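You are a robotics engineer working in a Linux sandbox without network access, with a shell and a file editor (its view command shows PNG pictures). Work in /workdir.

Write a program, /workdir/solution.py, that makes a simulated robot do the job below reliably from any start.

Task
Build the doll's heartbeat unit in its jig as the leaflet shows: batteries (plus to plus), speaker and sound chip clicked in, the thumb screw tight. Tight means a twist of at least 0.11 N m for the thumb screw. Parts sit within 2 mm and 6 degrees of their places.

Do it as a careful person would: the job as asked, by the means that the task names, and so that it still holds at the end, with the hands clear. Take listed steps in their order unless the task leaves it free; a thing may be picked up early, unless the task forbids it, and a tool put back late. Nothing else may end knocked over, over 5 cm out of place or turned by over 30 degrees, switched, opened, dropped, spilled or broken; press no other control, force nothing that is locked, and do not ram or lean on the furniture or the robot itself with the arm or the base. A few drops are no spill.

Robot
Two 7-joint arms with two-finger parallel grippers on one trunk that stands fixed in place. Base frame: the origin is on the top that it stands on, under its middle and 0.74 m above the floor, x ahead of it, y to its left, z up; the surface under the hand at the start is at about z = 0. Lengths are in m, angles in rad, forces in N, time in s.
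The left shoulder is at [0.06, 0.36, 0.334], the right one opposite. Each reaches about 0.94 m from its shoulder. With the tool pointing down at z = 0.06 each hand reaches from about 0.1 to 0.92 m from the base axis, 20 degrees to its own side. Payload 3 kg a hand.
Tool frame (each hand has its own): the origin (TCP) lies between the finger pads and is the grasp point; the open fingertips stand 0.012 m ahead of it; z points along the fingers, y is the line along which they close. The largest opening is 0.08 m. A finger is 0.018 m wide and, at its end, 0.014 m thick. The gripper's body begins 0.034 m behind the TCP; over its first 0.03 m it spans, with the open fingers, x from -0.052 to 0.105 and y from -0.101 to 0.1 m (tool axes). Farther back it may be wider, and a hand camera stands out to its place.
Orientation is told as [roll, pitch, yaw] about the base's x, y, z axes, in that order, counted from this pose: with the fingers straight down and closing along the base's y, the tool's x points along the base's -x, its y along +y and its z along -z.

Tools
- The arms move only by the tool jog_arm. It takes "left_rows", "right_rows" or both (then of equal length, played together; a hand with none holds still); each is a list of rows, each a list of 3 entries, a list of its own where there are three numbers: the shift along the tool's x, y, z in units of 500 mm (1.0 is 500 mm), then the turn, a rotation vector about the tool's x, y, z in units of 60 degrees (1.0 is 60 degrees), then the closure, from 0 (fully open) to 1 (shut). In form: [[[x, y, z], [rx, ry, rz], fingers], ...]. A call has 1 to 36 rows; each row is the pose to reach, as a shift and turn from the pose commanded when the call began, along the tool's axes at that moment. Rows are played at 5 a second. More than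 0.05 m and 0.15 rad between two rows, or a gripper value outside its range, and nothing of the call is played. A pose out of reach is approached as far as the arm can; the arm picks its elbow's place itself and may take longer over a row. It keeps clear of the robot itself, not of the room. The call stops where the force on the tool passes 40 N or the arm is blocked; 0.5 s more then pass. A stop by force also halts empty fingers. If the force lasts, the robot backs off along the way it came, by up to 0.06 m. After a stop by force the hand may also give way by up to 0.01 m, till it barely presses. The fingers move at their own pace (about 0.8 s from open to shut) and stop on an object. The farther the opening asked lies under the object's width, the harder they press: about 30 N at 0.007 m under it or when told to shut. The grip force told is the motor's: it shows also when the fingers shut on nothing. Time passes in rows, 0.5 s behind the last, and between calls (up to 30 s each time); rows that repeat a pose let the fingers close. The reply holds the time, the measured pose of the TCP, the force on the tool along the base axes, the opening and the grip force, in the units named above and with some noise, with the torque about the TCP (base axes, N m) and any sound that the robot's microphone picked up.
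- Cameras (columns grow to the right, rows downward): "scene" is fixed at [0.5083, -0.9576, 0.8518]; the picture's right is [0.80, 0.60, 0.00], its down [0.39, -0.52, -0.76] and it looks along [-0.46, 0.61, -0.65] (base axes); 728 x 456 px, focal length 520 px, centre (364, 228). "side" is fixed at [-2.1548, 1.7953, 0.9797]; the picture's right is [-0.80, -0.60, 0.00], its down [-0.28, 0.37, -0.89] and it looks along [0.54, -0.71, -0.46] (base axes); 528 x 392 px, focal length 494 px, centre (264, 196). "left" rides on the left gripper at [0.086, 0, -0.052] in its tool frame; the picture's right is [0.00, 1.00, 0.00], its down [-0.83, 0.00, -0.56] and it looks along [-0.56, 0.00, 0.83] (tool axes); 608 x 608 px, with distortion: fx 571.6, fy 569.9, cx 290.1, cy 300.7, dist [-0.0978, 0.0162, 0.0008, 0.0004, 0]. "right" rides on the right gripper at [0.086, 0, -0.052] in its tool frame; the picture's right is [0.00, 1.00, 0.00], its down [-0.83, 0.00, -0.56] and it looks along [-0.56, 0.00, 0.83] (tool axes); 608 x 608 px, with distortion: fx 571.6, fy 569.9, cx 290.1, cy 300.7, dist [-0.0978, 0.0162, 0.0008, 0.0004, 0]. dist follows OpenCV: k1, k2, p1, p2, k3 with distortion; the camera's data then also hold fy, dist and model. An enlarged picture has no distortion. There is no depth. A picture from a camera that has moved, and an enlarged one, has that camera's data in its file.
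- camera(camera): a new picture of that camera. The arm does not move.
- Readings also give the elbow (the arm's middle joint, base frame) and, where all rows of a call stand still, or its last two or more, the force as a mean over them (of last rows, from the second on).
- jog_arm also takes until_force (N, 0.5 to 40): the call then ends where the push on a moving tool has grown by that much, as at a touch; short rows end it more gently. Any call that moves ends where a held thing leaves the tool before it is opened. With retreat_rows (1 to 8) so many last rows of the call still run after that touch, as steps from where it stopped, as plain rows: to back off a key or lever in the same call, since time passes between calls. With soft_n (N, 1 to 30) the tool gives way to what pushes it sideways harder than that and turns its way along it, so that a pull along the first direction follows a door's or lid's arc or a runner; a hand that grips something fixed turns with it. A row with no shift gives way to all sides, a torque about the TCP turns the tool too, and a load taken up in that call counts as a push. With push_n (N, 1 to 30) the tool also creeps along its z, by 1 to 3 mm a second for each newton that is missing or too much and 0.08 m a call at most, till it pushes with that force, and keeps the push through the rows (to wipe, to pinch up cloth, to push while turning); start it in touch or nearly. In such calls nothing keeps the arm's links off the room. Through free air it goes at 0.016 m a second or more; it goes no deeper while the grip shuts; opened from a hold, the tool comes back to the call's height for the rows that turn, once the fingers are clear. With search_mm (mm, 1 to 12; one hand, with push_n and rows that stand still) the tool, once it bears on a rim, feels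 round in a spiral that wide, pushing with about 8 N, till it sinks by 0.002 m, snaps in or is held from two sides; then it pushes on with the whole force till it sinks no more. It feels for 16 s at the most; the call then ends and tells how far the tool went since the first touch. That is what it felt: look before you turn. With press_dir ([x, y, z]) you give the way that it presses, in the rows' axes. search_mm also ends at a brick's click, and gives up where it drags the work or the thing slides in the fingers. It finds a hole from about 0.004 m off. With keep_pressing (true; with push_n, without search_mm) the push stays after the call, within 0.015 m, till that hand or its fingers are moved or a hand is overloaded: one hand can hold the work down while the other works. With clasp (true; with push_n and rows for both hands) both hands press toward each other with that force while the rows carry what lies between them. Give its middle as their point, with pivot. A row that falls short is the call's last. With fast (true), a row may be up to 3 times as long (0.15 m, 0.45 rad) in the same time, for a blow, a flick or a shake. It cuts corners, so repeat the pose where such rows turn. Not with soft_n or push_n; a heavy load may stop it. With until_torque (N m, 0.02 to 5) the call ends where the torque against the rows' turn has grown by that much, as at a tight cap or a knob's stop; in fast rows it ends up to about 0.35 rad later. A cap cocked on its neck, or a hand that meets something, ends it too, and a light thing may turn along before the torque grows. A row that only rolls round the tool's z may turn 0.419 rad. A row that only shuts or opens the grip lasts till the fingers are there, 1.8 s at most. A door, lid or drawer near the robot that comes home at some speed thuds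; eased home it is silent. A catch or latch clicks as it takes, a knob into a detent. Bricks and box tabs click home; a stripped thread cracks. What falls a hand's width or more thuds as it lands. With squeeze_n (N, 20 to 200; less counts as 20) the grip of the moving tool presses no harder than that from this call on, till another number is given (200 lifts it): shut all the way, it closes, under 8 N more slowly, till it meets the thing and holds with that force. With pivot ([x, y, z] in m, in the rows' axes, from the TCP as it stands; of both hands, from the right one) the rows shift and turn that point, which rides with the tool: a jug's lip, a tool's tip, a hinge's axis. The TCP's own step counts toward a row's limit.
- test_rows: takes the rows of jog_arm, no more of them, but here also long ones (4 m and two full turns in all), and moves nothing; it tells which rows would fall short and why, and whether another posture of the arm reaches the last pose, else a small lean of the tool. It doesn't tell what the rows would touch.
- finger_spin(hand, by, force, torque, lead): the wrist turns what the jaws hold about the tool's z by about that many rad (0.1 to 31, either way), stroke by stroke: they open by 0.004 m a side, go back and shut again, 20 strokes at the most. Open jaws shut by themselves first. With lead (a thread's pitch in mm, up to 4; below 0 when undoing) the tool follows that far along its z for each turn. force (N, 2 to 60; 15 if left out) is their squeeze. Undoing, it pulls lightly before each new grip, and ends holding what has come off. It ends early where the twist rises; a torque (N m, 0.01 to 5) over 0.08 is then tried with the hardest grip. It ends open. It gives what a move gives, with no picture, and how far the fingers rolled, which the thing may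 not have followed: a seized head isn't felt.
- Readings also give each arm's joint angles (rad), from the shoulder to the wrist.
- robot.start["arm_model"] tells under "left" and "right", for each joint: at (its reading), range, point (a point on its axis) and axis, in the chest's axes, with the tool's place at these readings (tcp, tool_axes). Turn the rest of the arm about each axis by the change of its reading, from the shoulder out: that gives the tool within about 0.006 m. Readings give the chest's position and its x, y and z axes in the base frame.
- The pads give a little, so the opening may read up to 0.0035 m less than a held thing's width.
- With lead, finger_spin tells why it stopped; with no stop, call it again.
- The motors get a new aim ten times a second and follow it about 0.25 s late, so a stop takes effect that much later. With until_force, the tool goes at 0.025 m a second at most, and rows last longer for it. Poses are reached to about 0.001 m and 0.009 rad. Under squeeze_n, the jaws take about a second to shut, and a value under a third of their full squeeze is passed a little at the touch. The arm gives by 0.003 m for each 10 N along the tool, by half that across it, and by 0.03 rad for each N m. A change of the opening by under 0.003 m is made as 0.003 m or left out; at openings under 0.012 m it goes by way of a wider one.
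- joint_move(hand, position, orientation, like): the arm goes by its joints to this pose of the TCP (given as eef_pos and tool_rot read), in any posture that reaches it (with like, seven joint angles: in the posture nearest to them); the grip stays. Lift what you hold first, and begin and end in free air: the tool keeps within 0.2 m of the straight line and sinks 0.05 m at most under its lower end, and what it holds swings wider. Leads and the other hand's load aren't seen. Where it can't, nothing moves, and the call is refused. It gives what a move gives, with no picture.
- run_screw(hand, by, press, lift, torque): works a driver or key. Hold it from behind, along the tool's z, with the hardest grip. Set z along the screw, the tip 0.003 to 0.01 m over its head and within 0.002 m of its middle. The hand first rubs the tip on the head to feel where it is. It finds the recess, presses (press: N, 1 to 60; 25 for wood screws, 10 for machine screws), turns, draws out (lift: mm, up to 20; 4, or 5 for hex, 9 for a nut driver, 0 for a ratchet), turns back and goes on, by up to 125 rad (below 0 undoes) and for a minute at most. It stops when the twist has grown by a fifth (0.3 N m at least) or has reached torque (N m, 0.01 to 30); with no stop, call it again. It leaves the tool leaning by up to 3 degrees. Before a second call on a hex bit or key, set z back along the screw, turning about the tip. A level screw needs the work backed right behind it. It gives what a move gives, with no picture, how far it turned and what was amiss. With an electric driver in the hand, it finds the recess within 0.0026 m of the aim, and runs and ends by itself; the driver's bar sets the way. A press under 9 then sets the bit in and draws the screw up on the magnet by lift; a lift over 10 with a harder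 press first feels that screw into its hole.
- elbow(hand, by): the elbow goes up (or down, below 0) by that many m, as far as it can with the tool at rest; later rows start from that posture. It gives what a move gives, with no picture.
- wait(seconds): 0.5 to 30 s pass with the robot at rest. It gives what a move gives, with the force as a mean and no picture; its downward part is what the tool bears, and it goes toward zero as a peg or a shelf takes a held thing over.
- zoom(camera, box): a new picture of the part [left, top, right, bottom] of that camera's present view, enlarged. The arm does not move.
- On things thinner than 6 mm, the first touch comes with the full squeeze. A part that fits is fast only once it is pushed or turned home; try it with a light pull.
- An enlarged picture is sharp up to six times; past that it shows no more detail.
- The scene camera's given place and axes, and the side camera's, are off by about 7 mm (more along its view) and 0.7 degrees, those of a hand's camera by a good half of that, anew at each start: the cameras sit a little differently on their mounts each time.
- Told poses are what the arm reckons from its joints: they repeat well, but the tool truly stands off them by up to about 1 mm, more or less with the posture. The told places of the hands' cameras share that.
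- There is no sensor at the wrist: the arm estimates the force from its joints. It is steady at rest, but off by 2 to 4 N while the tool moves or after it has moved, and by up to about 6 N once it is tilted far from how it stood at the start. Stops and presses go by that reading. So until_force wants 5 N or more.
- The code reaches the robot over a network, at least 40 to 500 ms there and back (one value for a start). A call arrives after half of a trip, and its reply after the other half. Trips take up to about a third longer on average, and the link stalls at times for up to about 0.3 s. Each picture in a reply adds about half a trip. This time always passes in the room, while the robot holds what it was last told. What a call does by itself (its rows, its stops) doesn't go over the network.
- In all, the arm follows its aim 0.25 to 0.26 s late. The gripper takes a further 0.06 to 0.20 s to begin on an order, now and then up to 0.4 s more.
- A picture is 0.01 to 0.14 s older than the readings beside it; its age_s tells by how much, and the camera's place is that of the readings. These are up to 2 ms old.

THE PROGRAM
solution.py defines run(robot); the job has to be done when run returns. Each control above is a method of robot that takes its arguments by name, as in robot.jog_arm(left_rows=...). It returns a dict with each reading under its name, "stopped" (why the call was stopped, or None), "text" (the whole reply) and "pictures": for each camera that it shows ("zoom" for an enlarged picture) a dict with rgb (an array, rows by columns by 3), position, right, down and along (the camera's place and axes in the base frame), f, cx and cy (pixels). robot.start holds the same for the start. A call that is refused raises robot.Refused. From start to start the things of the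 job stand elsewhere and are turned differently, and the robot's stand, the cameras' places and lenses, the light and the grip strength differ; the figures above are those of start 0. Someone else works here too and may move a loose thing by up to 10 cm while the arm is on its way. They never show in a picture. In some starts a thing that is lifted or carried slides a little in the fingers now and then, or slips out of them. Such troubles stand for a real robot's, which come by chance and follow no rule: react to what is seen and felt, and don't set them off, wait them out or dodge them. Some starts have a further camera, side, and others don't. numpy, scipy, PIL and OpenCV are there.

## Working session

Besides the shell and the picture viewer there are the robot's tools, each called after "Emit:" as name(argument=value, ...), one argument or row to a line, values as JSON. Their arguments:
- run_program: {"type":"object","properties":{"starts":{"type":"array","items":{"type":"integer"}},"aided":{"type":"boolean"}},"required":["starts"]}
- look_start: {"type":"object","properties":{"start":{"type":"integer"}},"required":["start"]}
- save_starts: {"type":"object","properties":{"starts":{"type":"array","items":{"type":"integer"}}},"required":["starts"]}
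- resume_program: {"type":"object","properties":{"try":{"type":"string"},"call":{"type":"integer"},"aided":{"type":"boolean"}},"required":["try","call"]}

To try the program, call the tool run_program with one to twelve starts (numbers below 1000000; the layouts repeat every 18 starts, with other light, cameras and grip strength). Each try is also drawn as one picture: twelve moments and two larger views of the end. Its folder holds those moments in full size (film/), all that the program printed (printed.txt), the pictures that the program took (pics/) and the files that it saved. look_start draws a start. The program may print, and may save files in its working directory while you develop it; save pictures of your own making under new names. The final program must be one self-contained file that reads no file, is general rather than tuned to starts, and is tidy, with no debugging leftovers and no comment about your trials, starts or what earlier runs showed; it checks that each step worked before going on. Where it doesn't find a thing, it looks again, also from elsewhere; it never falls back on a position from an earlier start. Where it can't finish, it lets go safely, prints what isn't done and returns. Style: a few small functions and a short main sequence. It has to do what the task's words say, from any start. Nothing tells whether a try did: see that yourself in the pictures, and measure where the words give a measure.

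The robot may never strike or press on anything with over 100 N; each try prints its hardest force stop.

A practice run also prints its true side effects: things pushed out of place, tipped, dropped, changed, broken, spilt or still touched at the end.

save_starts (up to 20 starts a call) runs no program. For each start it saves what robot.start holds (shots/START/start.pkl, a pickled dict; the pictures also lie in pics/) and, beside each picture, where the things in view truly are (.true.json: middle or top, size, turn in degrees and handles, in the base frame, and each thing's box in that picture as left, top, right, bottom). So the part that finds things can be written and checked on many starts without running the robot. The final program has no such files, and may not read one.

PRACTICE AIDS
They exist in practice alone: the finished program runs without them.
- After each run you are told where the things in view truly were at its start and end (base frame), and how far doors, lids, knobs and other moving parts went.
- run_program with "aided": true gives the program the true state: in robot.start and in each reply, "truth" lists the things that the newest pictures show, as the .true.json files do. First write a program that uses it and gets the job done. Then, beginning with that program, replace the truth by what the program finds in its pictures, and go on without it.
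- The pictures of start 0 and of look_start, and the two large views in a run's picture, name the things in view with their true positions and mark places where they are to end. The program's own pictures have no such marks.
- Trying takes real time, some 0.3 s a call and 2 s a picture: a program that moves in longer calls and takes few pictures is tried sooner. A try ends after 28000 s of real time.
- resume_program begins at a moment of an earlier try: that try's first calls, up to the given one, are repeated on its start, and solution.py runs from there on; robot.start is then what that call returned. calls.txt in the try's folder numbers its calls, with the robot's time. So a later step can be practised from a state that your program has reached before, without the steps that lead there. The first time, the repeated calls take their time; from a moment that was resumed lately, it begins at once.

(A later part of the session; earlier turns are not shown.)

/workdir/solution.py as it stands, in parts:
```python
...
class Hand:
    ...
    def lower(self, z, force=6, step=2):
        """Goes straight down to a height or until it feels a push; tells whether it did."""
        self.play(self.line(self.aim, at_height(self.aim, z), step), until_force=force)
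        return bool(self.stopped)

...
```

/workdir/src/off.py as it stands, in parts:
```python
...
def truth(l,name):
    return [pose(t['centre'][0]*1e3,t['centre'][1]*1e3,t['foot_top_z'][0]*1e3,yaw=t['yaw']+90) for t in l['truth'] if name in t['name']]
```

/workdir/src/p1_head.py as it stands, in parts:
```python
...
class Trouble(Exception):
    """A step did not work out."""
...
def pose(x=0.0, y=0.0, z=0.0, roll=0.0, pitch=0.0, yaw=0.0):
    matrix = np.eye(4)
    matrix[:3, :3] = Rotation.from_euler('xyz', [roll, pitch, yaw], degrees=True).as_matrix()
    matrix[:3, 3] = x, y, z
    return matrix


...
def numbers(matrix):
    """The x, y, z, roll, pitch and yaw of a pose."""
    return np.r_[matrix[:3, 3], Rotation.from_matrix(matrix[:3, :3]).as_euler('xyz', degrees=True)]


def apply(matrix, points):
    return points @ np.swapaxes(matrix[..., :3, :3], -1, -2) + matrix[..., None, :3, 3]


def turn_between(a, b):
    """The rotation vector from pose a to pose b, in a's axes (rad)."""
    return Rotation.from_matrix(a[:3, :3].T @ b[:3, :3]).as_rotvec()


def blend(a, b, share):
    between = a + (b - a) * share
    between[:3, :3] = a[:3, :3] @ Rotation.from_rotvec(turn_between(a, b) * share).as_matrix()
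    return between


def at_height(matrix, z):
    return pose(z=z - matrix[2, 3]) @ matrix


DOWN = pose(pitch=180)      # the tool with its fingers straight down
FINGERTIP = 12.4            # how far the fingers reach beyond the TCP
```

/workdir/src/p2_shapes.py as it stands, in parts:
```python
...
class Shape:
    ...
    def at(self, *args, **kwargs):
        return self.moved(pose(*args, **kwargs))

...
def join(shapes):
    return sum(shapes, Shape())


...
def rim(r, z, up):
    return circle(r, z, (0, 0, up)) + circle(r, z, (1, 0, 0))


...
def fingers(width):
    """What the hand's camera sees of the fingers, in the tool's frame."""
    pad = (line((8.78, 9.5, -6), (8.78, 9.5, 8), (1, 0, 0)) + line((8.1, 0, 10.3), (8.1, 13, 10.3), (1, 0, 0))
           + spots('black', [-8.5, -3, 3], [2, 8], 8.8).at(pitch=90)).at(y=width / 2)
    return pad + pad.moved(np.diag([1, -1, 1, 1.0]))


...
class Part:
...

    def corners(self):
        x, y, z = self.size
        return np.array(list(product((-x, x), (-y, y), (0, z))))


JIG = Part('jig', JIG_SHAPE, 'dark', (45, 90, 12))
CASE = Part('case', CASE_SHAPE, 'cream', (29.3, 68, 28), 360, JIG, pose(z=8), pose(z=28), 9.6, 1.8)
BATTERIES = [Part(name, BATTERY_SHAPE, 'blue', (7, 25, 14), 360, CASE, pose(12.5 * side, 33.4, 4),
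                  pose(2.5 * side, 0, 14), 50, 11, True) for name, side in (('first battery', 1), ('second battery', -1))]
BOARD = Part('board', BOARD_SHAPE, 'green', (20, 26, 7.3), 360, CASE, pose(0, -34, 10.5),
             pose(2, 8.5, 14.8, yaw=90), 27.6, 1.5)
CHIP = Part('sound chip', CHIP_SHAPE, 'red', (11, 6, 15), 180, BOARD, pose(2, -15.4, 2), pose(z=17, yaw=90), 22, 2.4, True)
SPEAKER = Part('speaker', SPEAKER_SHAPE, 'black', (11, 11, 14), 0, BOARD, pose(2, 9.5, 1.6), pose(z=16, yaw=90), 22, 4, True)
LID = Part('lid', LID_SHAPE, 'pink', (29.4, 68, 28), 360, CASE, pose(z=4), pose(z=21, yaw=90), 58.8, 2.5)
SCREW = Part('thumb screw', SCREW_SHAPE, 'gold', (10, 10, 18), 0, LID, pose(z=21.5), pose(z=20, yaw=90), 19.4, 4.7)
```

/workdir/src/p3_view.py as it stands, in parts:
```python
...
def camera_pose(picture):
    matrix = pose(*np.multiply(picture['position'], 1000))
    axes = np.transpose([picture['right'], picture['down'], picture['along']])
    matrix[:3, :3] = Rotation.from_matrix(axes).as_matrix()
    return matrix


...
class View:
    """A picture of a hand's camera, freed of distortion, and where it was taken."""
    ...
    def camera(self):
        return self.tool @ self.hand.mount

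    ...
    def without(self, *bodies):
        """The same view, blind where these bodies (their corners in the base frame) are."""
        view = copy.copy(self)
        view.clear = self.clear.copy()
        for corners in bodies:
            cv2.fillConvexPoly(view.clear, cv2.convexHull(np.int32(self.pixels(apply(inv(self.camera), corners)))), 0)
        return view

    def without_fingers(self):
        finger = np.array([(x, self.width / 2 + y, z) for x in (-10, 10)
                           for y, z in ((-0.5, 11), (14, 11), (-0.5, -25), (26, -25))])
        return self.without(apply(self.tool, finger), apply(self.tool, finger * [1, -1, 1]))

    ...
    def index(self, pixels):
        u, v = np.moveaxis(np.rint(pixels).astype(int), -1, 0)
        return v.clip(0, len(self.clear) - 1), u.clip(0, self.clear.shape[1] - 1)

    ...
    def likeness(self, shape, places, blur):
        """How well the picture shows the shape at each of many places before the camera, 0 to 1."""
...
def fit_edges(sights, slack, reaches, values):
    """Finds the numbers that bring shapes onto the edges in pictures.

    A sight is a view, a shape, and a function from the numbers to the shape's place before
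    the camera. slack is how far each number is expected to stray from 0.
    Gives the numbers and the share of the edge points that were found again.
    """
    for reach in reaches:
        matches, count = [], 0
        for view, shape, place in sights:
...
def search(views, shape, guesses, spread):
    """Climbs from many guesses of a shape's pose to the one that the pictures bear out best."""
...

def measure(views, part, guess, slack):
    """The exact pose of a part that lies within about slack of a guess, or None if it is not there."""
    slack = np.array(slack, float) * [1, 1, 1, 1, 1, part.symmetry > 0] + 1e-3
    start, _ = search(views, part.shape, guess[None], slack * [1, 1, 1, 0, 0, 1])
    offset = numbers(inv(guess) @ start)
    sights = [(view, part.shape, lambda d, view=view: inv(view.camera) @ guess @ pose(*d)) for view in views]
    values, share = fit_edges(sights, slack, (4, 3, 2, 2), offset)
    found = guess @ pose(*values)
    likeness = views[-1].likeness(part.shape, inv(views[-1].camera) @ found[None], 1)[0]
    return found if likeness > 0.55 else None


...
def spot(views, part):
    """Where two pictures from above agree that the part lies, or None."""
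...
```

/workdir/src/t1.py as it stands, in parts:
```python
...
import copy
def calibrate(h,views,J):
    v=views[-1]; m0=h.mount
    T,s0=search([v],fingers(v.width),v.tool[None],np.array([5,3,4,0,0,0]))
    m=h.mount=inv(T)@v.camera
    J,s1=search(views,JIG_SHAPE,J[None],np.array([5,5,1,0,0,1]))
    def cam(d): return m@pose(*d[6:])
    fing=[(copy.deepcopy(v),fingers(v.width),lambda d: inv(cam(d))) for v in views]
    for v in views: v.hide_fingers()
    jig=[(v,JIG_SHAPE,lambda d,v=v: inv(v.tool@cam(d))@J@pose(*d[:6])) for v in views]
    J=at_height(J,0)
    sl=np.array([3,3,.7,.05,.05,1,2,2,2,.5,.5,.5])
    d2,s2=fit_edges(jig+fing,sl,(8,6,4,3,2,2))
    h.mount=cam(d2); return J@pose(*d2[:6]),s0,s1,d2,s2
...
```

```bash
cd /workdir/src; cp p4_hand.py p4_old.py; cat > p4_hand.py <<'EOF'


# ---------------------------------------------------------------- arms

class Hand:
    """One arm with its gripper and camera."""

    def __init__(self, robot, name):
        self.robot, self.name = robot, name
        self.side = 1 if name == 'right' else -1
        self.shoulder = np.array([60.0, -360.0 * self.side])
        self.rest = pose(300, -680 * self.side, HIGH, yaw=-30 * self.side) @ DOWN
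        self.clicked, self.grey = False, None
        self.read(robot.start)
        self.aim, self.opening = self.tool.copy(), 80.0
        self.mount = inv(self.tool) @ camera_pose(robot.start['pictures'][name])

    def read(self, reply):
        self.tool = pose(*np.multiply(reply[self.name + '_eef_pos'], 1000),
                         *np.degrees(reply[self.name + '_tool_rot'])) @ DOWN
        self.width = reply[self.name + '_grip_width'] * 1000
        self.stopped = reply.get('stopped') or ''
        self.clicked |= 'heard: snap' in reply.get('text', '')

    def bearing(self, goal):
        x, y = goal[:2, 3] - self.shoulder
        return np.degrees(np.arctan2(y, x))

    def twist(self, goal):
        """How far the wrist is from the middle of its range at this pose."""
        return wrap(numbers(goal @ DOWN)[5] - self.bearing(goal) - 45 * self.side)

    def strain(self, goal):
        """0 for a pose that the arm reaches with ease, more for one that is near or past its limits."""
        distance = norm(goal[:2, 3] - self.shoulder)
        return max(320 - distance, distance - 760, 10 * (abs(self.twist(goal)) - 150), 0)

    def play(self, path, **options):
        """Plays a list of poses and keeps track of the pose that the arm aims at."""
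        closure = float(np.clip(1 - self.opening / 80, 0, 1))
        for first in range(0, len(path), 36):
            rows = [[((inv(self.aim) @ p)[:3, 3] / 500).tolist(),
                     (turn_between(self.aim, p) * 3 / np.pi).tolist(), closure] for p in path[first:first + 36]]
            self.read(self.robot.jog_arm(**{self.name + '_rows': rows}, **options))
            if self.stopped:
                self.aim = at_height(self.aim, self.tool[2, 3]) if 'line' in self.stopped else self.tool.copy()
                return
            self.aim = path[first:first + 36][-1]

    def move(self, *goals):
        """Goes through free air along straight lines."""
        self.play([p for a, b in zip((self.aim,) + goals, goals) for p in steps(a, b, 35)] + [goals[-1]])
        if self.stopped:
            raise Trouble(self.stopped)

    def travel(self, goal, z):
        """Goes up to z, across and down to a pose, turning the wrist the way that it can go."""
        start, end = at_height(self.aim, max(z, self.aim[2, 3])), at_height(goal, max(z, goal[2, 3]))
        turn = self.twist(end) + self.bearing(end) - self.twist(start) - self.bearing(start)
        middle = blend(start @ pose(yaw=-turn / 2), end @ pose(yaw=turn / 2), 0.5)
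        self.move(start, middle, end, goal)

    def swing(self, goal):
        """Goes by the joints to a high pose, with the elbow up."""
        x, y, z, *angles = numbers(goal @ DOWN)
        shoulder, wrist = np.radians([self.side * self.bearing(goal), -self.side * self.twist(goal) - 45])
        self.read(self.robot.joint_move(hand=self.name, position=[x / 1000, y / 1000, z / 1000],
                                        orientation=np.radians(angles).tolist(),
                                        like=[shoulder, 0, 0, 2.3, 0, 0.9, wrist]))
        self.aim = goal

    def settle(self, goal):
        """Comes to rest right on a pose. The arm ignores tiny steps, so it hops off and back."""
        self.move(goal)
        for _ in range(10):
            error = np.r_[(self.tool - goal)[:2, 3], numbers(self.tool @ inv(goal))[5]]
            off = abs(error) > [0.2, 0.2, 0.2]
            if not off.any():
                return
            dx, dy, yaw = error * off * np.where(abs(error) > [0.6, 0.6, 0.35], 0.8, 0.25)
            self.aim = pose(dx, dy) @ self.aim @ pose(yaw=-yaw)
            hop = pose(2 * off[0], 2 * off[1]) @ goal @ pose(yaw=1.2 * off[2])
            self.play([hop, hop, goal, goal])
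            if self.stopped:
                raise Trouble(self.stopped)

    def lower(self, z, force=6, step=2):
        """Goes straight down to a height or until it feels a push; gives how far above it it is."""
        self.play(steps(self.aim, at_height(self.aim, z), step), until_force=force)
        return self.tool[2, 3] - z

    def rise(self, z):
        self.move(at_height(self.aim, max(z, self.aim[2, 3])))

    def grip(self, opening):
        self.opening = opening
        self.play([self.aim])

    def spin(self, by, torque):
        """Turns the thumb screw stroke by stroke; tells whether the twist reached the torque."""
        self.read(self.robot.finger_spin(hand=self.name, by=by, lead=0.7, torque=torque))
        self.aim, self.opening = self.tool.copy(), self.width
        return 'rose to the torque' in self.stopped

    def picture(self):
        return View(self.robot.camera(camera=self.name)['pictures'][self.name], self)

    def look(self):
        return self.picture().without_fingers()
EOF
python - <<'EOF'
s=open('p1_head.py').read()
s=s.replace('''def at_height''','''def steps(a, b, longest):
    """Poses along the straight way from a to b, short enough for rows."""
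    count = int(np.ceil(max(1, norm((b - a)[:3, 3]) / longest, norm(turn_between(a, b)) / 0.14)))
    return [blend(a, b, (k + 1) / count) for k in range(count)]


def wrap(angle):
    return (angle + 180) % 360 - 180


def at_height''')
s=s.rstrip('\n')+'''
HIGH = 370                  # the TCP's height for long swings
CLEAR = 75                  # the TCP's height at which the empty fingers pass over all parts
'''
open('p1_head.py','w').write(s)
s=open('p3_view.py').read()
s=s.replace("start, _ = search(views, part.shape, guess[None], slack * [1, 1, 1, 0, 0, 1])","start, _ = search(views, part.shape, guess[None], slack)")
s=s.replace('''def measure(views, part, guess, slack):
    """The exact pose of a part that lies within about slack of a guess, or None if it is not there."""''','''def measure(views, part, guess, slack, least=0.55):
    """The exact pose of a part that lies within about slack of a guess."""''')
s=s.replace('''    likeness = views[-1].likeness(part.shape, inv(views[-1].camera) @ found[None], 1)[0]
    return found if likeness > 0.55 else None''','''    if views[-1].likeness(part.shape, inv(views[-1].camera) @ found[None], 1)[0] < least:
        raise Trouble(f'the {part.name} is not where it should be')
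    return found''')
open('p3_view.py','w').write(s)
s=open('p2_shapes.py').read()
s=s.replace('''    def corners(self):
        x, y, z = self.size
        return np.array(list(product((-x, x), (-y, y), (0, z))))
''','''    def corners(self, place):
        x, y, z = self.size
        return apply(place, np.array(list(product((-x, x), (-y, y), (0, z)))))

    def in_jig(self):
        return self.host.in_jig() @ self.seat if self.host else np.eye(4)
''')
s=s.replace("LID, pose(z=21.5)","LID, pose(z=21)")
open('p2_shapes.py','w').write(s)
EOF
cat > p5_main.py <<'EOF'


# ---------------------------------------------------------------- the bench

class Bench:
    """The two hands, of which one at a time is over the work, and what is known of the work."""

    def __init__(self, robot):
        self.hands = [Hand(robot, 'right'), Hand(robot, 'left')]
        self.hand, self.jig = None, None
        self.views, self.built = [], []

    def call(self, hand, goal):
        """Brings a hand to a high pose over the work; the other one makes room first."""
        if self.hand:
            self.hand.rise(250)
            if self.hand is not hand:
                self.hand.swing(self.hand.rest)
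        self.hand = hand
        hand.swing(goal)

    def look_down(self, y):
        hand = self.hand or self.hands[0]
        self.call(hand, pose(290, y, 460, roll=180, yaw=90 + 90 * hand.side) @ inv(hand.mount))
        return hand.look()

    def find(self, part, near=-120):
        """Roughly where a loose part lies; takes new pictures if the last ones do not show it."""
        twins = [other.corners(self.jig @ other.in_jig()) for other in self.built if other.shape is part.shape]
        stations = sorted((-120, -260, 20, -400, 160), key=lambda y: abs(y - near))
        found = spot(self.views, part)
        if found is None:
            self.views = []
        while found is None and stations:
            self.views.append(self.look_down(stations.pop(0)).without(*twins))
            found = spot(self.views, part)
        if found is None:
            raise Trouble(f'the {part.name} is nowhere to be seen')
        return found


def calibrate(bench, hand):
    """Finds how a camera sits on its hand, from its own fingers and the jig seen from all sides."""
    bench.call(hand, bench.jig @ pose(z=250, yaw=45 * hand.side) @ DOWN)
    hand.opening, views = 44, [hand.picture()]
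    for z, yaw in (100, 0), (100, 170), (100, 90), (170, 90):
        hand.travel(bench.jig @ pose(z=z, yaw=yaw * hand.side) @ DOWN, z)
        views.append(hand.picture())
    views, last, pads = views[1:], views[-1], fingers(hand.width)
    hand.mount = inv(search([last], pads, last.tool[None], np.array([5, 3, 4, 0, 0, 0]))[0]) @ last.camera
    jig = at_height(search(views[::-1], JIG.shape, bench.jig[None], np.array([6, 6, 1, 0, 0, 1]))[0], 0)
    sights = [(view, pads, lambda d: inv(hand.mount @ pose(*d[6:]))) for view in views]
    sights += [(view.without_fingers(), JIG.shape,
                lambda d, view=view: inv(view.camera @ pose(*d[6:])) @ jig @ pose(*d[:6])) for view in views]
    slack = np.array([3, 3, 0.7, 0.05, 0.05, 1, 2, 2, 2, 0.5, 0.5, 0.5])
    values, share = fit_edges(sights, slack, (8, 6, 4, 3, 2, 2), np.zeros(12))
    hand.mount, bench.jig = hand.mount @ pose(*values[6:]), jig @ pose(*values[:6])
    return share > 0.7


def prepare(bench):
    for hand in bench.hands:
        hand.rise(HIGH)
    bench.hands[1].swing(bench.hands[1].rest)
    bench.views = [bench.look_down(y) for y in (-120, -320, 80)]
    bench.jig = at_height(bench.find(JIG), 0)
    for hand in bench.hands:
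        if not any(calibrate(bench, hand) for _ in range(3)):
            raise Trouble(f'the {hand.name} camera does not make out the jig')


# ---------------------------------------------------------------- one part

def choose(bench, part, place):
    """Calls the hand that best reaches both a part and its seat; gives the way to hold the part."""
    seat = bench.jig @ part.in_jig()
    ways = [(hand, place @ pose(yaw=turn), part.grasp @ pose(yaw=flip) @ DOWN) for hand in bench.hands
            for turn in range(0, 360, part.symmetry or 30) for flip in (0, 180)]

    def cost(way):
        hand, turned, grasp = way
        return (hand.strain(turned @ grasp) + hand.strain(seat @ grasp) + 10 * (hand is not bench.hand)
                + (abs(hand.twist(seat @ grasp)) + norm(np.degrees(turn_between(turned, seat)))) / 100)

    hand, place, grasp = min(ways, key=cost)
    if hand is not bench.hand or hand.aim[2, 3] > 200:
        bench.call(hand, at_height(seat @ grasp, 200))
    return hand, place, grasp


def inspect(bench, part, grasp):
    """Looks at a part's seat as the hand will come to it; gives the seat and the pictures."""
    hand, seat, views = bench.hand, bench.jig @ part.in_jig(), []
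    hand.opening = 80
    for z in 100, 70:
        hand.travel(at_height(seat @ grasp, z), z)
        views.append(hand.look())
    covers = [other.corners(bench.jig @ other.in_jig()) for other in bench.built
              if other.in_jig()[2, 3] > part.host.in_jig()[2, 3]]
    host = measure([view.without(*covers) for view in views], part.host, bench.jig @ part.host.in_jig(),
                   [1, 1, 0.5, 0.2, 0.2, 1], 0.4)
    return host @ part.seat, views


def take(hand, part, place, grasp, tilt):
    """Closes in on a part, grips it and gives its pose in the hand."""
    hand.opening, views = part.width + 12, []
    for height, slack in (62, 5), (22, 1.5):
        hand.travel(pose(z=height) @ place @ grasp, CLEAR if slack > 2 else 0)
        views.append(hand.look())
        place = measure(views, part, place, [slack, slack, slack, tilt, tilt, slack])
    hand.settle(pose(z=22) @ place @ grasp)
    if hand.lower((place @ grasp)[2, 3], step=3) > 3:
        raise Trouble(f'the fingers do not get round the {part.name}')
    hand.grip(0)
    if abs(hand.width + 1 - part.width) > 2:
        raise Trouble(f'the fingers missed the {part.name}')
    shift = numbers(inv(hand.tool) @ place @ grasp)
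    return pose(shift[0], 0, shift[2]) @ inv(grasp)


def check_hold(hand, part, held):
    """The part's pose in the hand, after what it may have slid."""
    view = hand.look()
    seen = measure([view], part, view.tool @ held @ pose(z=-2), [0.3, 0.3, 3, 0.3, 0.3, 0.3], 0.4)
    return pose(z=(inv(view.tool) @ seen - held)[2, 3]) @ held


def put(hand, part, held, seat):
    """Carries the part over and lowers it into its seat; tries beside it if it stays on the rim."""
    for dx, dy in (0, 0), (0, 0), (0.6, 0), (-0.6, 0), (0, 0.6), (0, -0.6), (0.8, 0.8), (-0.8, -0.8), (0.8, -0.8), (-0.8, 0.8):
        over = at_height(pose(dx, dy) @ seat, 48) @ inv(held)
        hand.travel(over, over[2, 3])
        held = check_hold(hand, part, held)
        hand.settle(over)
        if hand.lower((seat @ inv(held))[2, 3] - 1.5, step=1.5) - 1.5 < part.entered:
            return
        if 'left the tool' in hand.stopped:
            break
    raise Trouble(f'the {part.name} does not go into its seat')


def let_go(hand):
    hand.grip(hand.width + 10)
    hand.rise(CLEAR)


def press(hand, part, seat, grasp):
    """Pushes a part home with the shut fingertips, a little harder each time, until it clicks."""
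    top = seat[2, 3] + part.size[2] + FINGERTIP
    over = seat @ grasp
    over[:3, 3] = seat[0, 3], seat[1, 3], top + 15
    hand.grip(0)
    hand.travel(over, 0)
    for force in 12, 20, 28, 34:
        hand.lower(top - 20, force, 1)
        if hand.clicked:
            break
    hand.rise(CLEAR)


def tighten(hand):
    if not any(hand.spin(15, 0.15) for _ in range(4)):
        raise Trouble('the thumb screw does not get tight')
    hand.spin(3, 0.18)


def build_in(bench, part):
    place = bench.find(part)
    for attempt in range(6):
        try:
            hand, place, grasp = choose(bench, part, place)
            seat, _ = inspect(bench, part, grasp)
            hand.clicked = False
            put(hand, part, take(hand, part, place, grasp, 3 if attempt else 0.3), seat)
            if part is SCREW:
                tighten(hand)
            let_go(hand)
            if part.clicks:
                press(hand, part, seat, grasp)
            seat, views = inspect(bench, part, grasp)
            off = numbers(inv(seat) @ measure(views, part, seat, [1.5, 1.5, 2, 2, 2, 2]))
            if norm(off[:3]) < 1.8 and norm(off[3:]) < 4:
                bench.views = [view.without(part.corners(place)) for view in bench.views]
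                bench.built.append(part)
                return
            raise Trouble(f'the {part.name} is not home')
        except Trouble:
            let_go(bench.hand)
            bench.views = []
            place = bench.find(part, place[1, 3])
    raise Trouble(f'the {part.name} would not go in')


def run(robot):
    bench = Bench(robot)
    parts = [CASE, *BATTERIES, BOARD, CHIP, SPEAKER, LID, SCREW]
    try:
        prepare(bench)
        for part in parts:
            build_in(bench, part)
    except (Trouble, robot.Refused) as trouble:
        print(f'Stopped, as {trouble}. Not built in:', ', '.join(p.name for p in parts if p not in bench.built))
    bench.hand.rise(200)
EOF
cat > hook.py <<'EOF'


# ================= DEV HOOK
import pickle, time, traceback
np.set_printoptions(precision=1, suppress=True, linewidth=250)
OUT = open('out.txt', 'w'); NOW = dict(t=0, n=0, truth=None, depth=0); PICS = []; DUMP = []
def log(*a): print('%4.0f %3d' % (NOW['t'], NOW['n']), *a, file=OUT, flush=True)
def short(x):
    if isinstance(x, np.ndarray) and x.shape == (4, 4):
        return str(numbers(x @ DOWN if x[2, 2] < 0 else x)).replace('  ', ' ').replace('  ', ' ')
    if isinstance(x, (Part, Hand)): return x.name
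    if isinstance(x, (View, Bench)): return ''
    if isinstance(x, (tuple, list)): return ' '.join(short(y) for y in x)
    if isinstance(x, float): return '%.1f' % x
    return str(x)
class Spy:
    def __init__(self, robot): self.r = robot; self.start = robot.start; self.Refused = robot.Refused
    def __getattr__(self, name):
        def f(**k):
            try: r = getattr(self.r, name)(**k)
            except self.Refused as e: log('REFUSED', name, e); raise
            NOW['t'] = r.get('time', NOW['t']); NOW['n'] += 1
            if r.get('truth'): NOW['truth'] = r['truth']
            t = r.get('text', '')
            if 'heard' in t: log('   HEARD', t[t.index('heard'):][:60].split('\n')[0])
            st = r.get('stopped')
            if st and ('line' not in st or 'until_force' not in k): log('   STOP', name, st[:150])
            if name == 'camera': NOW['pic'] = r['pictures'][k['camera']]
            return r
        return f
def tr(part):
    key = part.name.split()[-1]
    return ' '.join('(%.0f %.0f %.0f-%.0f y%.0f t%.0f)' % (t['centre'][0] * 1e3, t['centre'][1] * 1e3, t['foot_top_z'][0] * 1e3, t['foot_top_z'][1] * 1e3, wrap(t['yaw'] + 90), t['tilt'])
                    for t in NOW['truth'] or [] if key in t['name'])
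def spy(owner, name, show):
    f = getattr(owner, name) if owner else globals()[name]
    def g(*a, **k):
        try: r = f(*a, **k)
        except Trouble as e:
            if not getattr(e, 'told', 0): log('TROUBLE in', name, e, *[tr(x) for x in a if isinstance(x, Part)]); e.told = 1
            raise
        s = show(r, *a, **k)
        if s: log(name, s)
        return r
    setattr(owner, name, g) if owner else globals().__setitem__(name, g)
_view = View.__init__
def view_init(self, picture, hand):
    _view(self, picture, hand); self.n = NOW['n']
    DUMP.append(dict(n=self.n, hand=hand.name, tool=hand.tool.copy(), mount=hand.mount.copy(), w=hand.width, grey=hand.grey, truth=NOW['truth']))
View.__init__ = view_init
def lk(views, part, T): return ' '.join('%.2f' % v.likeness(part.shape, inv(v.camera) @ T[None], 1)[0] for v in views)
def m_show(r, views, part, guess, *a, **k):
    DUMP.append(dict(measure=part.name, views=[v.n for v in views], guess=guess, found=r, args=a))
    return '%s %s d%s L %s %s' % (part.name, short(r), short(inv(guess) @ r), lk(views, part, r), tr(part))
spy(None, 'measure', m_show)
spy(Bench, 'find', lambda r, b, part, *a: '%s %s %s' % (part.name, short(r), tr(part)))
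spy(None, 'calibrate', lambda r, b, h: '%s %s %s' % (h.name, r, short(b.jig)))
spy(None, 'choose', lambda r, b, part, *a: '---- %s %s' % (part.name, short(r)))
spy(None, 'take', lambda r, h, part, place, grasp, *a: 'w %.1f %s' % (h.width, short(r @ grasp)))
spy(None, 'check_hold', lambda r, h, part, held: 'slid %.1f w %.1f' % ((r - held)[2, 3], h.width))
spy(Hand, 'lower', lambda r, h, z, *a, **k: '%.1f %s at %s %s' % (r, a, short(h.tool), 'touch' * bool(h.stopped)))
spy(Hand, 'spin', lambda r, h, *a: '%s %s %s' % (r, a, short(h.tool)))
spy(Hand, 'settle', lambda r, h, g: short(inv(g) @ h.tool) if norm((g - h.tool)[:2, 3]) > .3 else '')
for _n in ('put', 'tighten', 'prepare'): spy(None, _n, lambda *a, **k: '')
spy(None, 'build_in', lambda r, b, part: 'DONE ' + part.name)
_run = run
def run(robot):
    try: _run(Spy(robot))
    except Exception: log(traceback.format_exc()); raise
    finally:
        log('END cpu %.0f' % time.process_time()); pickle.dump(DUMP, open('dump.pkl', 'wb'))
EOF
cat > build <<'EOF'
#!/bin/bash
cd /workdir/src; cat p1_head.py p2_shapes.py p3_view.py p4_hand.py p5_main.py $@ > ../solution.py; python -m py_compile ../solution.py && wc -l ../solution.py
EOF
chmod +x build; ./build hook.py; grep -n "heard" -r ../runs/012*/out.txt | head -3 | cut -c1-300
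```

```text
811 ../solution.py
20:33 l push p [ 292.2 -109.4   37.5] rot [  0.2  -0.2 -90. ] F [-1.7  3.  13.7] w 21.1 g 28.0  heard: snap | stops so far: 1, the hardest at 109 N
```

Emit:
run_program(
  starts=[39,1],
  aided=true,
)

```text
start 39: the program ran to its end; ended at 536 s after 350 calls; force stops 0; side effects: none; picture: runs/017_start39/film.png
truly, at the start (base frame, m): heartbeat case middle [0.354, 0.141, 0.014], turned -103.0 degrees; circuit board middle [0.326, -0.217, 0.018], turned -88.0 degrees; heartbeat lid middle [0.236, 0.155, 0.014], turned -77.0 degrees; battery middle [0.318, -0.305, 0.013], turned -90.0 degrees; battery middle [0.362, -0.305, 0.013], turned -90.0 degrees; speaker middle [0.222, -0.195, 0.007], turned -107.0 degrees; sound chip middle [0.2, -0.004, 0.019], turned -90.0 degrees; thumb screw middle [0.2, -0.037, 0.015], turned -90.0 degrees; leaflet middle [0.554, 0.0, 0.133], turned -86.0 degrees; hollow doll leg middle [0.309, 0.312, 0.016], turned -90.0 degrees; hollow doll head middle [0.31, 0.395, 0.031], turned -90.0 degrees
truly, at the end (base frame, m): heartbeat case middle [0.29, -0.06, 0.022], turned -90.0 degrees; circuit board middle [0.29, -0.094, 0.022], turned -90.0 degrees; heartbeat lid middle [0.236, 0.155, 0.014], turned -77.0 degrees; battery middle [0.303, -0.027, 0.019], turned -89.0 degrees; battery middle [0.278, -0.027, 0.019], turned -90.0 degrees; speaker middle [0.292, -0.084, 0.028], turned -107.0 degrees; sound chip middle [0.292, -0.109, 0.028], turned -90.0 degrees; thumb screw middle [0.2, -0.037, 0.015], turned -90.0 degrees; leaflet middle [0.554, 0.0, 0.133], turned -86.0 degrees
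Stopped, as it found no way there; nothing moved. Not built in: speaker, lid, thumb screw

start 1: the program ran to its end; ended at 767 s after 477 calls; force stops 0; side effects: none; picture: runs/017_start1/film.png
truly, at the start (base frame, m): heartbeat case middle [0.325, 0.145, 0.014], turned -72.0 degrees; circuit board middle [0.35, -0.218, 0.018], turned -84.0 degrees; heartbeat lid middle [0.198, 0.12, 0.014], turned -115.0 degrees; battery middle [0.318, -0.305, 0.013], turned -90.0 degrees; battery middle [0.362, -0.305, 0.013], turned -90.0 degrees; speaker middle [0.148, -0.127, 0.007], turned -108.0 degrees; leaflet middle [0.558, -0.046, 0.133], turned -95.0 degrees; hollow doll leg middle [0.309, 0.312, 0.016], turned -90.0 degrees; hollow doll head middle [0.31, 0.395, 0.031], turned -90.0 degrees
truly, at the end (base frame, m): heartbeat case middle [0.29, -0.06, 0.022], turned -90.0 degrees; circuit board middle [0.29, -0.095, 0.022], turned -90.0 degrees; heartbeat lid middle [0.198, 0.12, 0.014], turned -115.0 degrees; battery middle [0.303, -0.027, 0.019], turned -90.0 degrees; battery middle [0.278, -0.027, 0.019], turned -90.0 degrees; speaker middle [0.148, -0.127, 0.007], turned -108.0 degrees; sound chip middle [0.292, -0.11, 0.028], turned -90.0 degrees; thumb screw middle [0.2, -0.037, 0.015], turned -90.0 degrees; leaflet middle [0.558, -0.046, 0.133], turned -95.0 degrees
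Stopped, as the sound chip would not go in. Not built in: sound chip, speaker, lid, thumb screw
```

```bash
cd /workdir; wc -l solution.py; dev/o 017_start39 200 | head -120
```

```text
811 solution.py
017_start39
  14  11 find jig [292.3 -60.2 3.7 0. 0. 0.1] 
  37  22 calibrate right True [289.7 -60. -0.1 0. -0. 0. ]
  60  34 calibrate left True [290.2 -60.2 0.2 -0. -0. 0.3]
  60  34 find case [354.7 141.8 -4.1 0. 0. -13.6] (354 141 0-28 y-13 t0)
  60  34 choose ---- case left [354.7 141.8 -4.1 0. 0. -13.6] [ 0. 0. 28. 0. -0. 180.]
  72  38 measure jig [290.2 -60.1 0. -0. 0.2 0.2] d[-0.1 0. -0.2 -0. 0.2 -0.1] L 0.72 0.66 
  76  40 measure case [354.3 140.9 0.2 -0.1 0.1 -12.9] d[-0.2 -0.9 4.3 -0.1 0.1 0.7] L 0.88 (354 141 0-28 y-13 t0)
  78  42 measure case [354.4 140.9 0.4 -0.1 0.1 -13. ] d[ 0.1 -0. 0.2 0. 0. -0. ] L 0.88 0.75 (354 141 0-28 y-13 t0)
  91  51 lower -0.1 () at [354.2 140.9 28.3 0.2 -0.1 167. ] 
  92  52 take w 8.6 [0.2 0. 0. 0. 0. 0. ]
  95  54 measure case [290.1 -60.3 48.3 0.2 0.4 -0. ] d[ 0. 0.1 2.2 0.2 0.1 -0.1] L 0.50 (290 -60 48-76 y0 t0)
  95  54 check_hold slid -0.2 w 8.6
 104  57 lower 2.2 () at [ 290.2 -60.4 36.5 0. -0.2 -179.9] touch
 109  63 measure jig [290. -59.7 -0.1 -0.2 0. 0.3] d[-0.2 0.4 -0.3 -0.1 0.1 -0. ] L 0.52 0.42 
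 109  63 measure case [290. -60.3 8.2 -0. 0.4 0.2] d[ 0. -0.6 0.3 0.1 0.3 -0.1] L 0.90 0.85 (290 -60 8-36 y0 t0)
 109  63 build_in DONE case
 109  63 find first battery [ 318.2 -305.  5.4 0.  0. -0.3] (318 -305 6-20 y0 t0) (362 -305 6-20 y0 t0)
 109  63 choose ---- first battery left [ 318.2 -305.  5.4 0.  0. -0.3] [ 2.5 0. 14. 0. -0. 180. ]
 115  67 measure case [290. -60.6 8.3 -0.1 0. 0.2] d[-0.2 -0.5 0.1 -0.1 0.1 -0.1] L 0.78 0.62 (290 -60 8-36 y0 t0)
 118  69 measure first battery [ 317.9 -305.7 5.8 0.2 0.  0.6] d[-0.4 -0.6 0.4 0.2 0. 0.9] L 0.81 (318 -305 6-20 y0 t0) (362 -305 6-20 y0 t0)
 120  71 measure first battery [ 318.9 -305.7 7.1 0.2 0.  0.2] d[ 1.1 -0. 1.2 0. 0. -0.4] L 0.83 0.71 (318 -305 6-20 y0 t0) (362 -305 6-20 y0 t0)
 135  82 settle [ 1. 0.2 -0. 0. 0.1 0.1]
 137  83 lower -0.1 () at [ 321.6 -306. 21. -0.2 0.1 -179.9] 
 139  84 take w 48.9 [-0.2 0. -0.1 0. 0. 0. ]
 142  86 measure first battery [302.9 -27.6 47.6 0.4 0.2 0.3] d[-0. -0.6 2. 0.4 0. 0.2] L 0.76 (302 -27 46-61 y0 t0) (362 -305 6-20 y0 t0)
 142  86 check_hold slid -0.0 w 48.9
 150  90 lower 9.8 () at [ 305. -27.5 34.5 0. -0.2 -179.9] touch
 160  95    HEARD heard: snap
 160  95 lower 19.8 (12, 1) at [ 302.7 -27.8 38.5 0. -0.2 -179.9] touch
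 165 100 measure case [289.8 -60.1 8.4 -0.1 0.1 0.3] d[-0.4 0.1 0.2 -0.1 0.1 0. ] L 0.70 0.55 (290 -60 8-36 y0 t0)
 165 100 measure first battery [302.4 -27.2 12.5 -0.1 0. 2.1] d[ 0.2 -0.6 0.2 0. -0.1 1.8] L 0.83 0.73 (302 -27 12-26 y2 t0) (362 -305 6-20 y0 t0)
 165 100 build_in DONE first battery
 165 100 find second battery [ 361.7 -304.5 6.7 0.  0.  0.4] (302 -27 12-26 y2 t0) (362 -305 6-20 y0 t0)
 165 100 choose ---- second battery left [ 361.7 -304.5 6.7 0.  0.  0.4] [ -2.5 0. 14. 0. -0. 180. ]
 170 104 measure case [289.9 -60. 8.5 -0.1 0.1 0.3] d[-0.3 0.1 0.3 -0.1 0.1 0. ] L 0.73 0.68 (290 -60 8-36 y0 t0)
 174 106 measure second battery [ 362.6 -305.9 6.9 0.1 -0.  0.3] d[ 0.9 -1.4 0.2 0.1 -0. -0.1] L 0.88 (302 -27 12-26 y2 t0) (362 -305 6-20 y0 t0)
 176 108 measure second battery [ 362.4 -305.9 6.2 0.4 -0.  0.2] d[-0.3 -0. -0.7 0.3 -0. -0.1] L 0.84 0.82 (302 -27 12-26 y2 t0) (362 -305 6-20 y0 t0)
 193 120 lower -0.1 () at [ 359.6 -306.8 20.1 -0.4 -0. -179.9] 
 195 121 take w 49.1 [ 0.2 0. -0. 0. 0. 0. ]
 198 123 measure second battery [278. -27.5 48.3 -0.5 0.2 -0.2] d[ 0.6 -0.7 3. -0.4 0.1 -0.3] L 0.69 (302 -27 12-26 y2 t0) (277 -27 47-62 y0 t1)
 198 123 check_hold slid -1.0 w 49.1
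 204 125 lower 10.5 () at [ 274.7 -26.8 34.5 0.1 -0.1 -179.9] touch
 213 130 lower 23.3 (12, 1) at [ 277.9 -28.3 42.2 0.1 -0.1 -179.9] touch
 216 131    HEARD heard: snap
 216 131 lower 19.5 (20, 1) at [ 277.9 -27.9 38.4 0.1 -0.1 -179.8] touch
 221 136 measure case [290.4 -60.2 8.4 -0.1 0.1 0.3] d[ 0.2 -0.1 0.1 -0.1 0.1 0.1] L 0.65 0.59 (290 -60 8-36 y0 t0)
 221 136 measure second battery [278.6 -27.7 12.9 -1.1 -0.6 1.7] d[ 0.8 -0.8 0.6 -0.9 -0.7 1.4] L 0.76 0.66 (302 -27 12-26 y2 t0) (278 -27 12-26 y1 t0)
 221 136 build_in DONE second battery
 221 136 find board [ 326.7 -216.5 12.6 0.  0.  2.2] (326 -217 14-21 y2 t0)
 221 136 choose ---- board left [ 326.7 -216.5 12.6 0.  0.  2.2] [ 2. 8.5 14.8 0. -0. -90. ]
 228 140 measure case [290.3 -60.4 8.4 -0.1 0. 0.3] d[ 0.1 -0.2 0.2 -0.1 0. 0.1] L 0.68 0.70 (290 -60 8-36 y0 t0)
 230 142 measure board [ 326.7 -216.5 14. -0.3 0.  2.3] d[ 0. 0.1 1.5 -0.3 0. 0. ] L 0.79 (326 -217 14-21 y2 t0)
 232 144 measure board [ 326.7 -216.4 14.2 -0.2 0.1 2.3] d[-0. 0.1 0.1 0.1 0.1 0. ] L 0.79 0.72 (326 -217 14-21 y2 t0)
 237 147 lower -0.1 () at [ 328.3 -207.8 28.8 -0.2 -0.1 -87.7] 
 238 148 take w 25.4 [-0. 0. -0.2 0. 0. 0. ]
 240 150 measure board [290.7 -94.7 47.5 -0.2 0.2 0.4] d[ 0.1 -0.1 2.1 -0.2 -0. 0.2] L 0.49 (290 -95 46-55 y0 t2)
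 240 150 check_hold slid -0.1 w 25.4
 256 159 lower 1.8 () at [292.8 -86.3 33.7 -0.1 -0.3 -89.8] 
 262 165 measure case [290.4 -60.6 8.4 -0.2 -0. 0.3] d[ 0.2 -0.4 0.1 -0.1 0. -0. ] L 0.62 0.60 (290 -60 8-36 y0 t0)
 262 165 measure board [290.7 -95.6 18.7 -2.7 0.3 0. ] d[ 0.1 -1. -0.3 -2.5 0.3 -0.2] L 0.81 0.79 (290 -95 19-26 y0 t0)
 262 165 build_in DONE board
 262 165 find sound chip [199.2 -3.3 7.5 0. 0. 2.6] (200 -4 12-27 y0 t0)
 262 165 choose ---- sound chip left [199.2 -3.3 7.5 0. 0. 2.6] [ 0. 0. 17. 0. -0. -90.]
 267 169 measure board [290.4 -94.8 18.7 -0.1 0.1 0.3] d[ 0. -0.7 -0.1 -0.1 0.1 0. ] L 0.77 0.75 (290 -95 19-26 y0 t0)
 269 171 measure sound chip [200.5 -3.9 12.2 -0.1 -0. -0.2] d[ 1.2 -0.6 4.7 -0.1 -0. -2.8] L 0.95 (200 -4 12-27 y0 t0)
 271 173 measure sound chip [200.4 -3.9 12.2 -0.2 0. -0.1] d[-0. -0. -0. -0.1 0. 0.1] L 0.95 0.95 (200 -4 12-27 y0 t0)
 275 175 lower -0.5 () at [200.7 -3.8 28.7 0. -0.4 -90.1] 
 276 176 take w 21.1 [-0.1 0. -0.5 0. 0. 0. ]
 278 178 measure sound chip [ 292.6 -110. 48.  1.1 0.2 0.4] d[ 0. -0.2 2.1 1.2 0. 0. ] L 0.83 (292 -110 47-62 y0 t0)
 278 178 check_hold slid -0.1 w 21.1
 288 183 lower 2.8 () at [ 292.6 -110.4 38.4 -0.2 -0.2 -89.6] touch
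 298 188 lower 21.0 (12, 1) at [ 293.4 -110.7 49.1 -0.2 -0.2 -89.6] touch
 301 189    HEARD heard: snap
 301 189 lower 20.0 (20, 1) at [ 292.6 -110. 48.1 -0.2 -0.1 -89.6] touch
 305 194 measure board [290.3 -94.8 18.6 -0. 0.1 -0.3] d[-0.1 -0.6 -0.1 -0. 0.1 -0.6] L 0.72 0.73 (290 -95 19-26 y-1 t0)
 305 194 measure sound chip [ 292.1 -109.1 22.4 -0.3 -0.1 -0.3] d[-0.1 1.1 1.7 -0.3 -0.1 0. ] L 0.95 0.96 (292 -110 21-35 y-1 t0)
 311 199 find sound chip [ 292.4 -110. 25.4 0.  0. -0.1] (292 -110 21-35 y-1 t0)
 314 201 choose ---- sound chip left [ 292.4 -110. 25.4 0.  0. -0.1] [ 0. 0. 17. 0. -0. -90.]
 318 205 measure board [290. -95.1 18.5 0. 0.1 -0.4] d[-0.4 -0.9 -0.2 0. 0.1 -0.6] L 0.73 0.73 (290 -95 19-26 y-1 t0)
 320 207 measure sound chip [ 291.8 -108.6 23.2 1.  1.2 -1.2] d[-0.6 1.4 -2.2 1. 1.2 -1.1] L 0.93 (292 -110 21-35 y-1 t0)
 322 209 measure sound chip [ 292.1 -109.3 21.9 0.5 0.1 -0.4] d[ 0.3 -0.8 -1.3 -0.5 -1.2 0.7] L 0.95 0.95 (292 -110 21-35 y-1 t0)
 328 213 lower 0.2 () at [ 292.3 -109.8 39.1 -0.3 0.8 -90.4] 
 329 214 take w 21.1 [0.1 0. 0.2 0. 0. 0. ]
 331 216 measure sound chip [ 292.1 -110. 47.5 1.3 -0.2 -0.5] d[-0. -0. 1.7 1. -0.1 -0.1] L 0.84 (292 -111 46-61 y0 t0)
 331 216 check_hold slid 0.3 w 21.1
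 338 219 lower 7.4 () at [ 291.7 -111. 43.9 -0.2 0.1 -90.4] touch
 339 221 measure sound chip [ 291.5 -110.7 47.1 0.7 0.2 -0.4] d[ 0. -0.3 2. 0.7 0. 0. ] L 0.83 (291 -112 46-61 y0 t1)
 339 221 check_hold slid -0.0 w 21.1
 346 224 lower 7.6 () at [ 292.4 -111.3 44.1 -0.2 0.1 -90.4] touch
 347 226 measure sound chip [ 292.3 -111.2 47.1 1.  0.2 -0.4] d[ 0. -0.4 1.8 1. -0. -0. ] L 0.84 (292 -112 46-61 y0 t1)
 347 226 check_hold slid 0.2 w 21.1
 354 229 lower 7.2 () at [ 292.7 -111.2 43.8 -0.2 0.1 -90.4] touch
 356 231 measure sound chip [ 291.5 -110.9 47.1 1.  0.2 -0.4] d[ 0. -0.4 2. 1. -0. -0. ] L 0.84 (291 -112 46-61 y0 t1)
 356 231 check_hold slid -0.0 w 21.1
 370 240 lower 7.4 () at [ 291.4 -110.8 44. -0.2 0.1 -90.4] touch
 372 242 measure sound chip [ 291.6 -110.4 47.2 0.8 0.3 -0.4] d[ 0. -0.3 2.1 0.8 0.1 0. ] L 0.83 (291 -111 46-61 y0 t1)
 372 242 check_hold slid -0.1 w 21.1
 382 247 lower 2.8 () at [ 292. -109.4 39.3 -0.1 0.1 -90.4] touch
 391 252 lower 20.0 (12, 1) at [ 292. -110.6 47.9 -0.1 0.1 -90.4] touch
 394 253 lower 19.9 (20, 1) at [ 292.3 -111.1 47.8 -0.1 0.1 -90.4] touch
 397 254 lower 19.9 (28, 1) at [ 292.3 -111.5 47.8 -0.1 0.1 -90.4] touch
 401 255 lower 19.9 (34, 1) at [ 292.2 -111.9 47.8 0. -0.1 -90.5] touch
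 405 260 measure board [290.3 -93.8 18.7 -0. 0.1 -0.2] d[-0.1 0.3 -0. -0. 0.1 -0.5] L 0.75 0.73 (290 -94 19-26 y-1 t0)
 405 260 measure sound chip [ 292.2 -108.3 22.3 -0.4 0.1 -0.3] d[-0.1 0.9 1.6 -0.4 0. -0.1] L 0.93 0.96 (292 -109 21-35 y-1 t0)
 411 265 find sound chip [ 292.1 -109.7 -3.1 0.  0. 179.6] (292 -109 21-35 y-1 t0)
 415 267 choose ---- sound chip left [ 292.1 -109.7 -3.1 0.  0. -0.4] [ 0. 0. 17. 0. -0. -90.]
 419 271 measure board [290.2 -93.8 18.7 0. -0. -0.2] d[-0.2 0.3 -0. 0. -0. -0.5] L 0.72 0.74 (290 -94 19-26 y-1 t0)
 421 273 measure sound chip [ 292.5 -108.2 22.2 -0.5 -1. -0.6] d[ 0.4 1.6 25.3 -0.5 -1. -0.2] L 0.95 (292 -109 21-35 y-1 t0)
 422 275 measure sound chip [ 292.4 -108.5 21.8 -0.9 -0.4 -0.4] d[-0.1 -0.3 -0.4 -0.4 0.6 0.2] L 0.95 0.95 (292 -109 21-35 y-1 t0)
 431 281 lower -0.1 () at [ 292.2 -108.5 38.7 0.6 -0.9 -90.6] 
 432 282 take w 21.1 [ 0.2 0. -0.1 0. 0. 0. ]
 434 284 measure sound chip [ 292. -109.1 48.4 0.1 0.4 0.2] d[ 0. -0.1 2.3 0.2 0.4 0.3] L 0.74 (292 -110 47-62 y0 t1)
 434 284 check_hold slid -0.3 w 21.1
 440 286 lower 3.1 () at [ 292.5 -109.7 38.9 0. -0.1 -90.1] touch
 450 291 lower 19.8 (12, 1) at [ 292.4 -109.5 47.9 0. -0.1 -90.1] touch
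 452 292 lower 19.7 (20, 1) at [ 292.5 -109.5 47.8 0. -0.1 -90.1] touch
 456 293 lower 19.5 (28, 1) at [ 292.1 -110.3 47.6 0. -0.1 -90.1] touch
 459 294 lower 19.8 (34, 1) at [ 292.9 -111.2 47.9 0.1 -0.3 -90. ] touch
 464 299 measure board [290.2 -94.1 18.1 -0. 0.1 0.2] d[-0.2 0.1 -0.6 -0. 0.1 -0.1] L 0.70 0.73 (290 -94 19-26 y0 t0)
```

```bash
cd /workdir/src; cat > e1.py <<'EOF'
import pickle
def run(robot):
    h=Hand(robot,'left'); h.rise(HIGH); G=pose(290,-60,100,yaw=-90)@DOWN
    r=Hand(robot,'right'); r.rise(HIGH); r.swing(r.rest)
    h.swing(at_height(G,200)); h.move(G); rec=[]; rs=np.random.default_rng(1)
    def n(T): return numbers(T@DOWN)[[0,1,2,5]]
    for k in range(160):
        p=h.tool.copy(); d=rs.uniform(-2.2,2.2,4)*[1,1,0,.5]
        g=pose(d[0],d[1])@pose(*p[:2,3],100,yaw=n(p)[3]+d[3])@DOWN
        a0=n(h.aim); h.play([g,g]); rec.append((a0,n(p),n(g),n(h.tool)))
    des=[]
    for k in range(24):
        g=pose(*rs.uniform(-5,5,2))@G; h.move(g); p=n(h.tool); h.lower(65,step=(1.5,3)[k%2]); des.append((n(g),p,n(h.tool)))
    pickle.dump((rec,des),open('e1.pkl','wb'))
EOF
cat p1_head.py p2_shapes.py p3_view.py p4_hand.py e1.py > ../solution.py
```

```text
(no output)
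```

Emit:
run_program(
  starts=[39],
  aided=true,
)

```text
start 39: the program ran to its end; ended at 290 s after 213 calls; force stops 0; side effects: none; picture: runs/018_start39/film.png
truly, at the start (base frame, m): heartbeat case middle [0.354, 0.141, 0.014], turned -103.0 degrees; circuit board middle [0.326, -0.217, 0.018], turned -88.0 degrees; heartbeat lid middle [0.236, 0.155, 0.014], turned -77.0 degrees; battery middle [0.318, -0.305, 0.013], turned -90.0 degrees; battery middle [0.362, -0.305, 0.013], turned -90.0 degrees; speaker middle [0.222, -0.195, 0.007], turned -107.0 degrees; sound chip middle [0.2, -0.004, 0.019], turned -90.0 degrees; thumb screw middle [0.2, -0.037, 0.015], turned -90.0 degrees; leaflet middle [0.554, 0.0, 0.133], turned -86.0 degrees; hollow doll leg middle [0.309, 0.312, 0.016], turned -90.0 degrees; hollow doll head middle [0.31, 0.395, 0.031], turned -90.0 degrees
truly, at the end (base frame, m): heartbeat case middle [0.354, 0.141, 0.014], turned -103.0 degrees; circuit board middle [0.326, -0.217, 0.018], turned -88.0 degrees; heartbeat lid middle [0.236, 0.155, 0.014], turned -77.0 degrees; battery middle [0.318, -0.305, 0.013], turned -90.0 degrees; battery middle [0.362, -0.305, 0.013], turned -90.0 degrees; speaker middle [0.222, -0.195, 0.007], turned -107.0 degrees; sound chip middle [0.2, -0.004, 0.019], turned -90.0 degrees; thumb screw middle [0.2, -0.037, 0.015], turned -90.0 degrees; leaflet middle [0.554, 0.0, 0.133], turned -86.0 degrees; hollow doll leg middle [0.309, 0.312, 0.016], turned -90.0 degrees
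```

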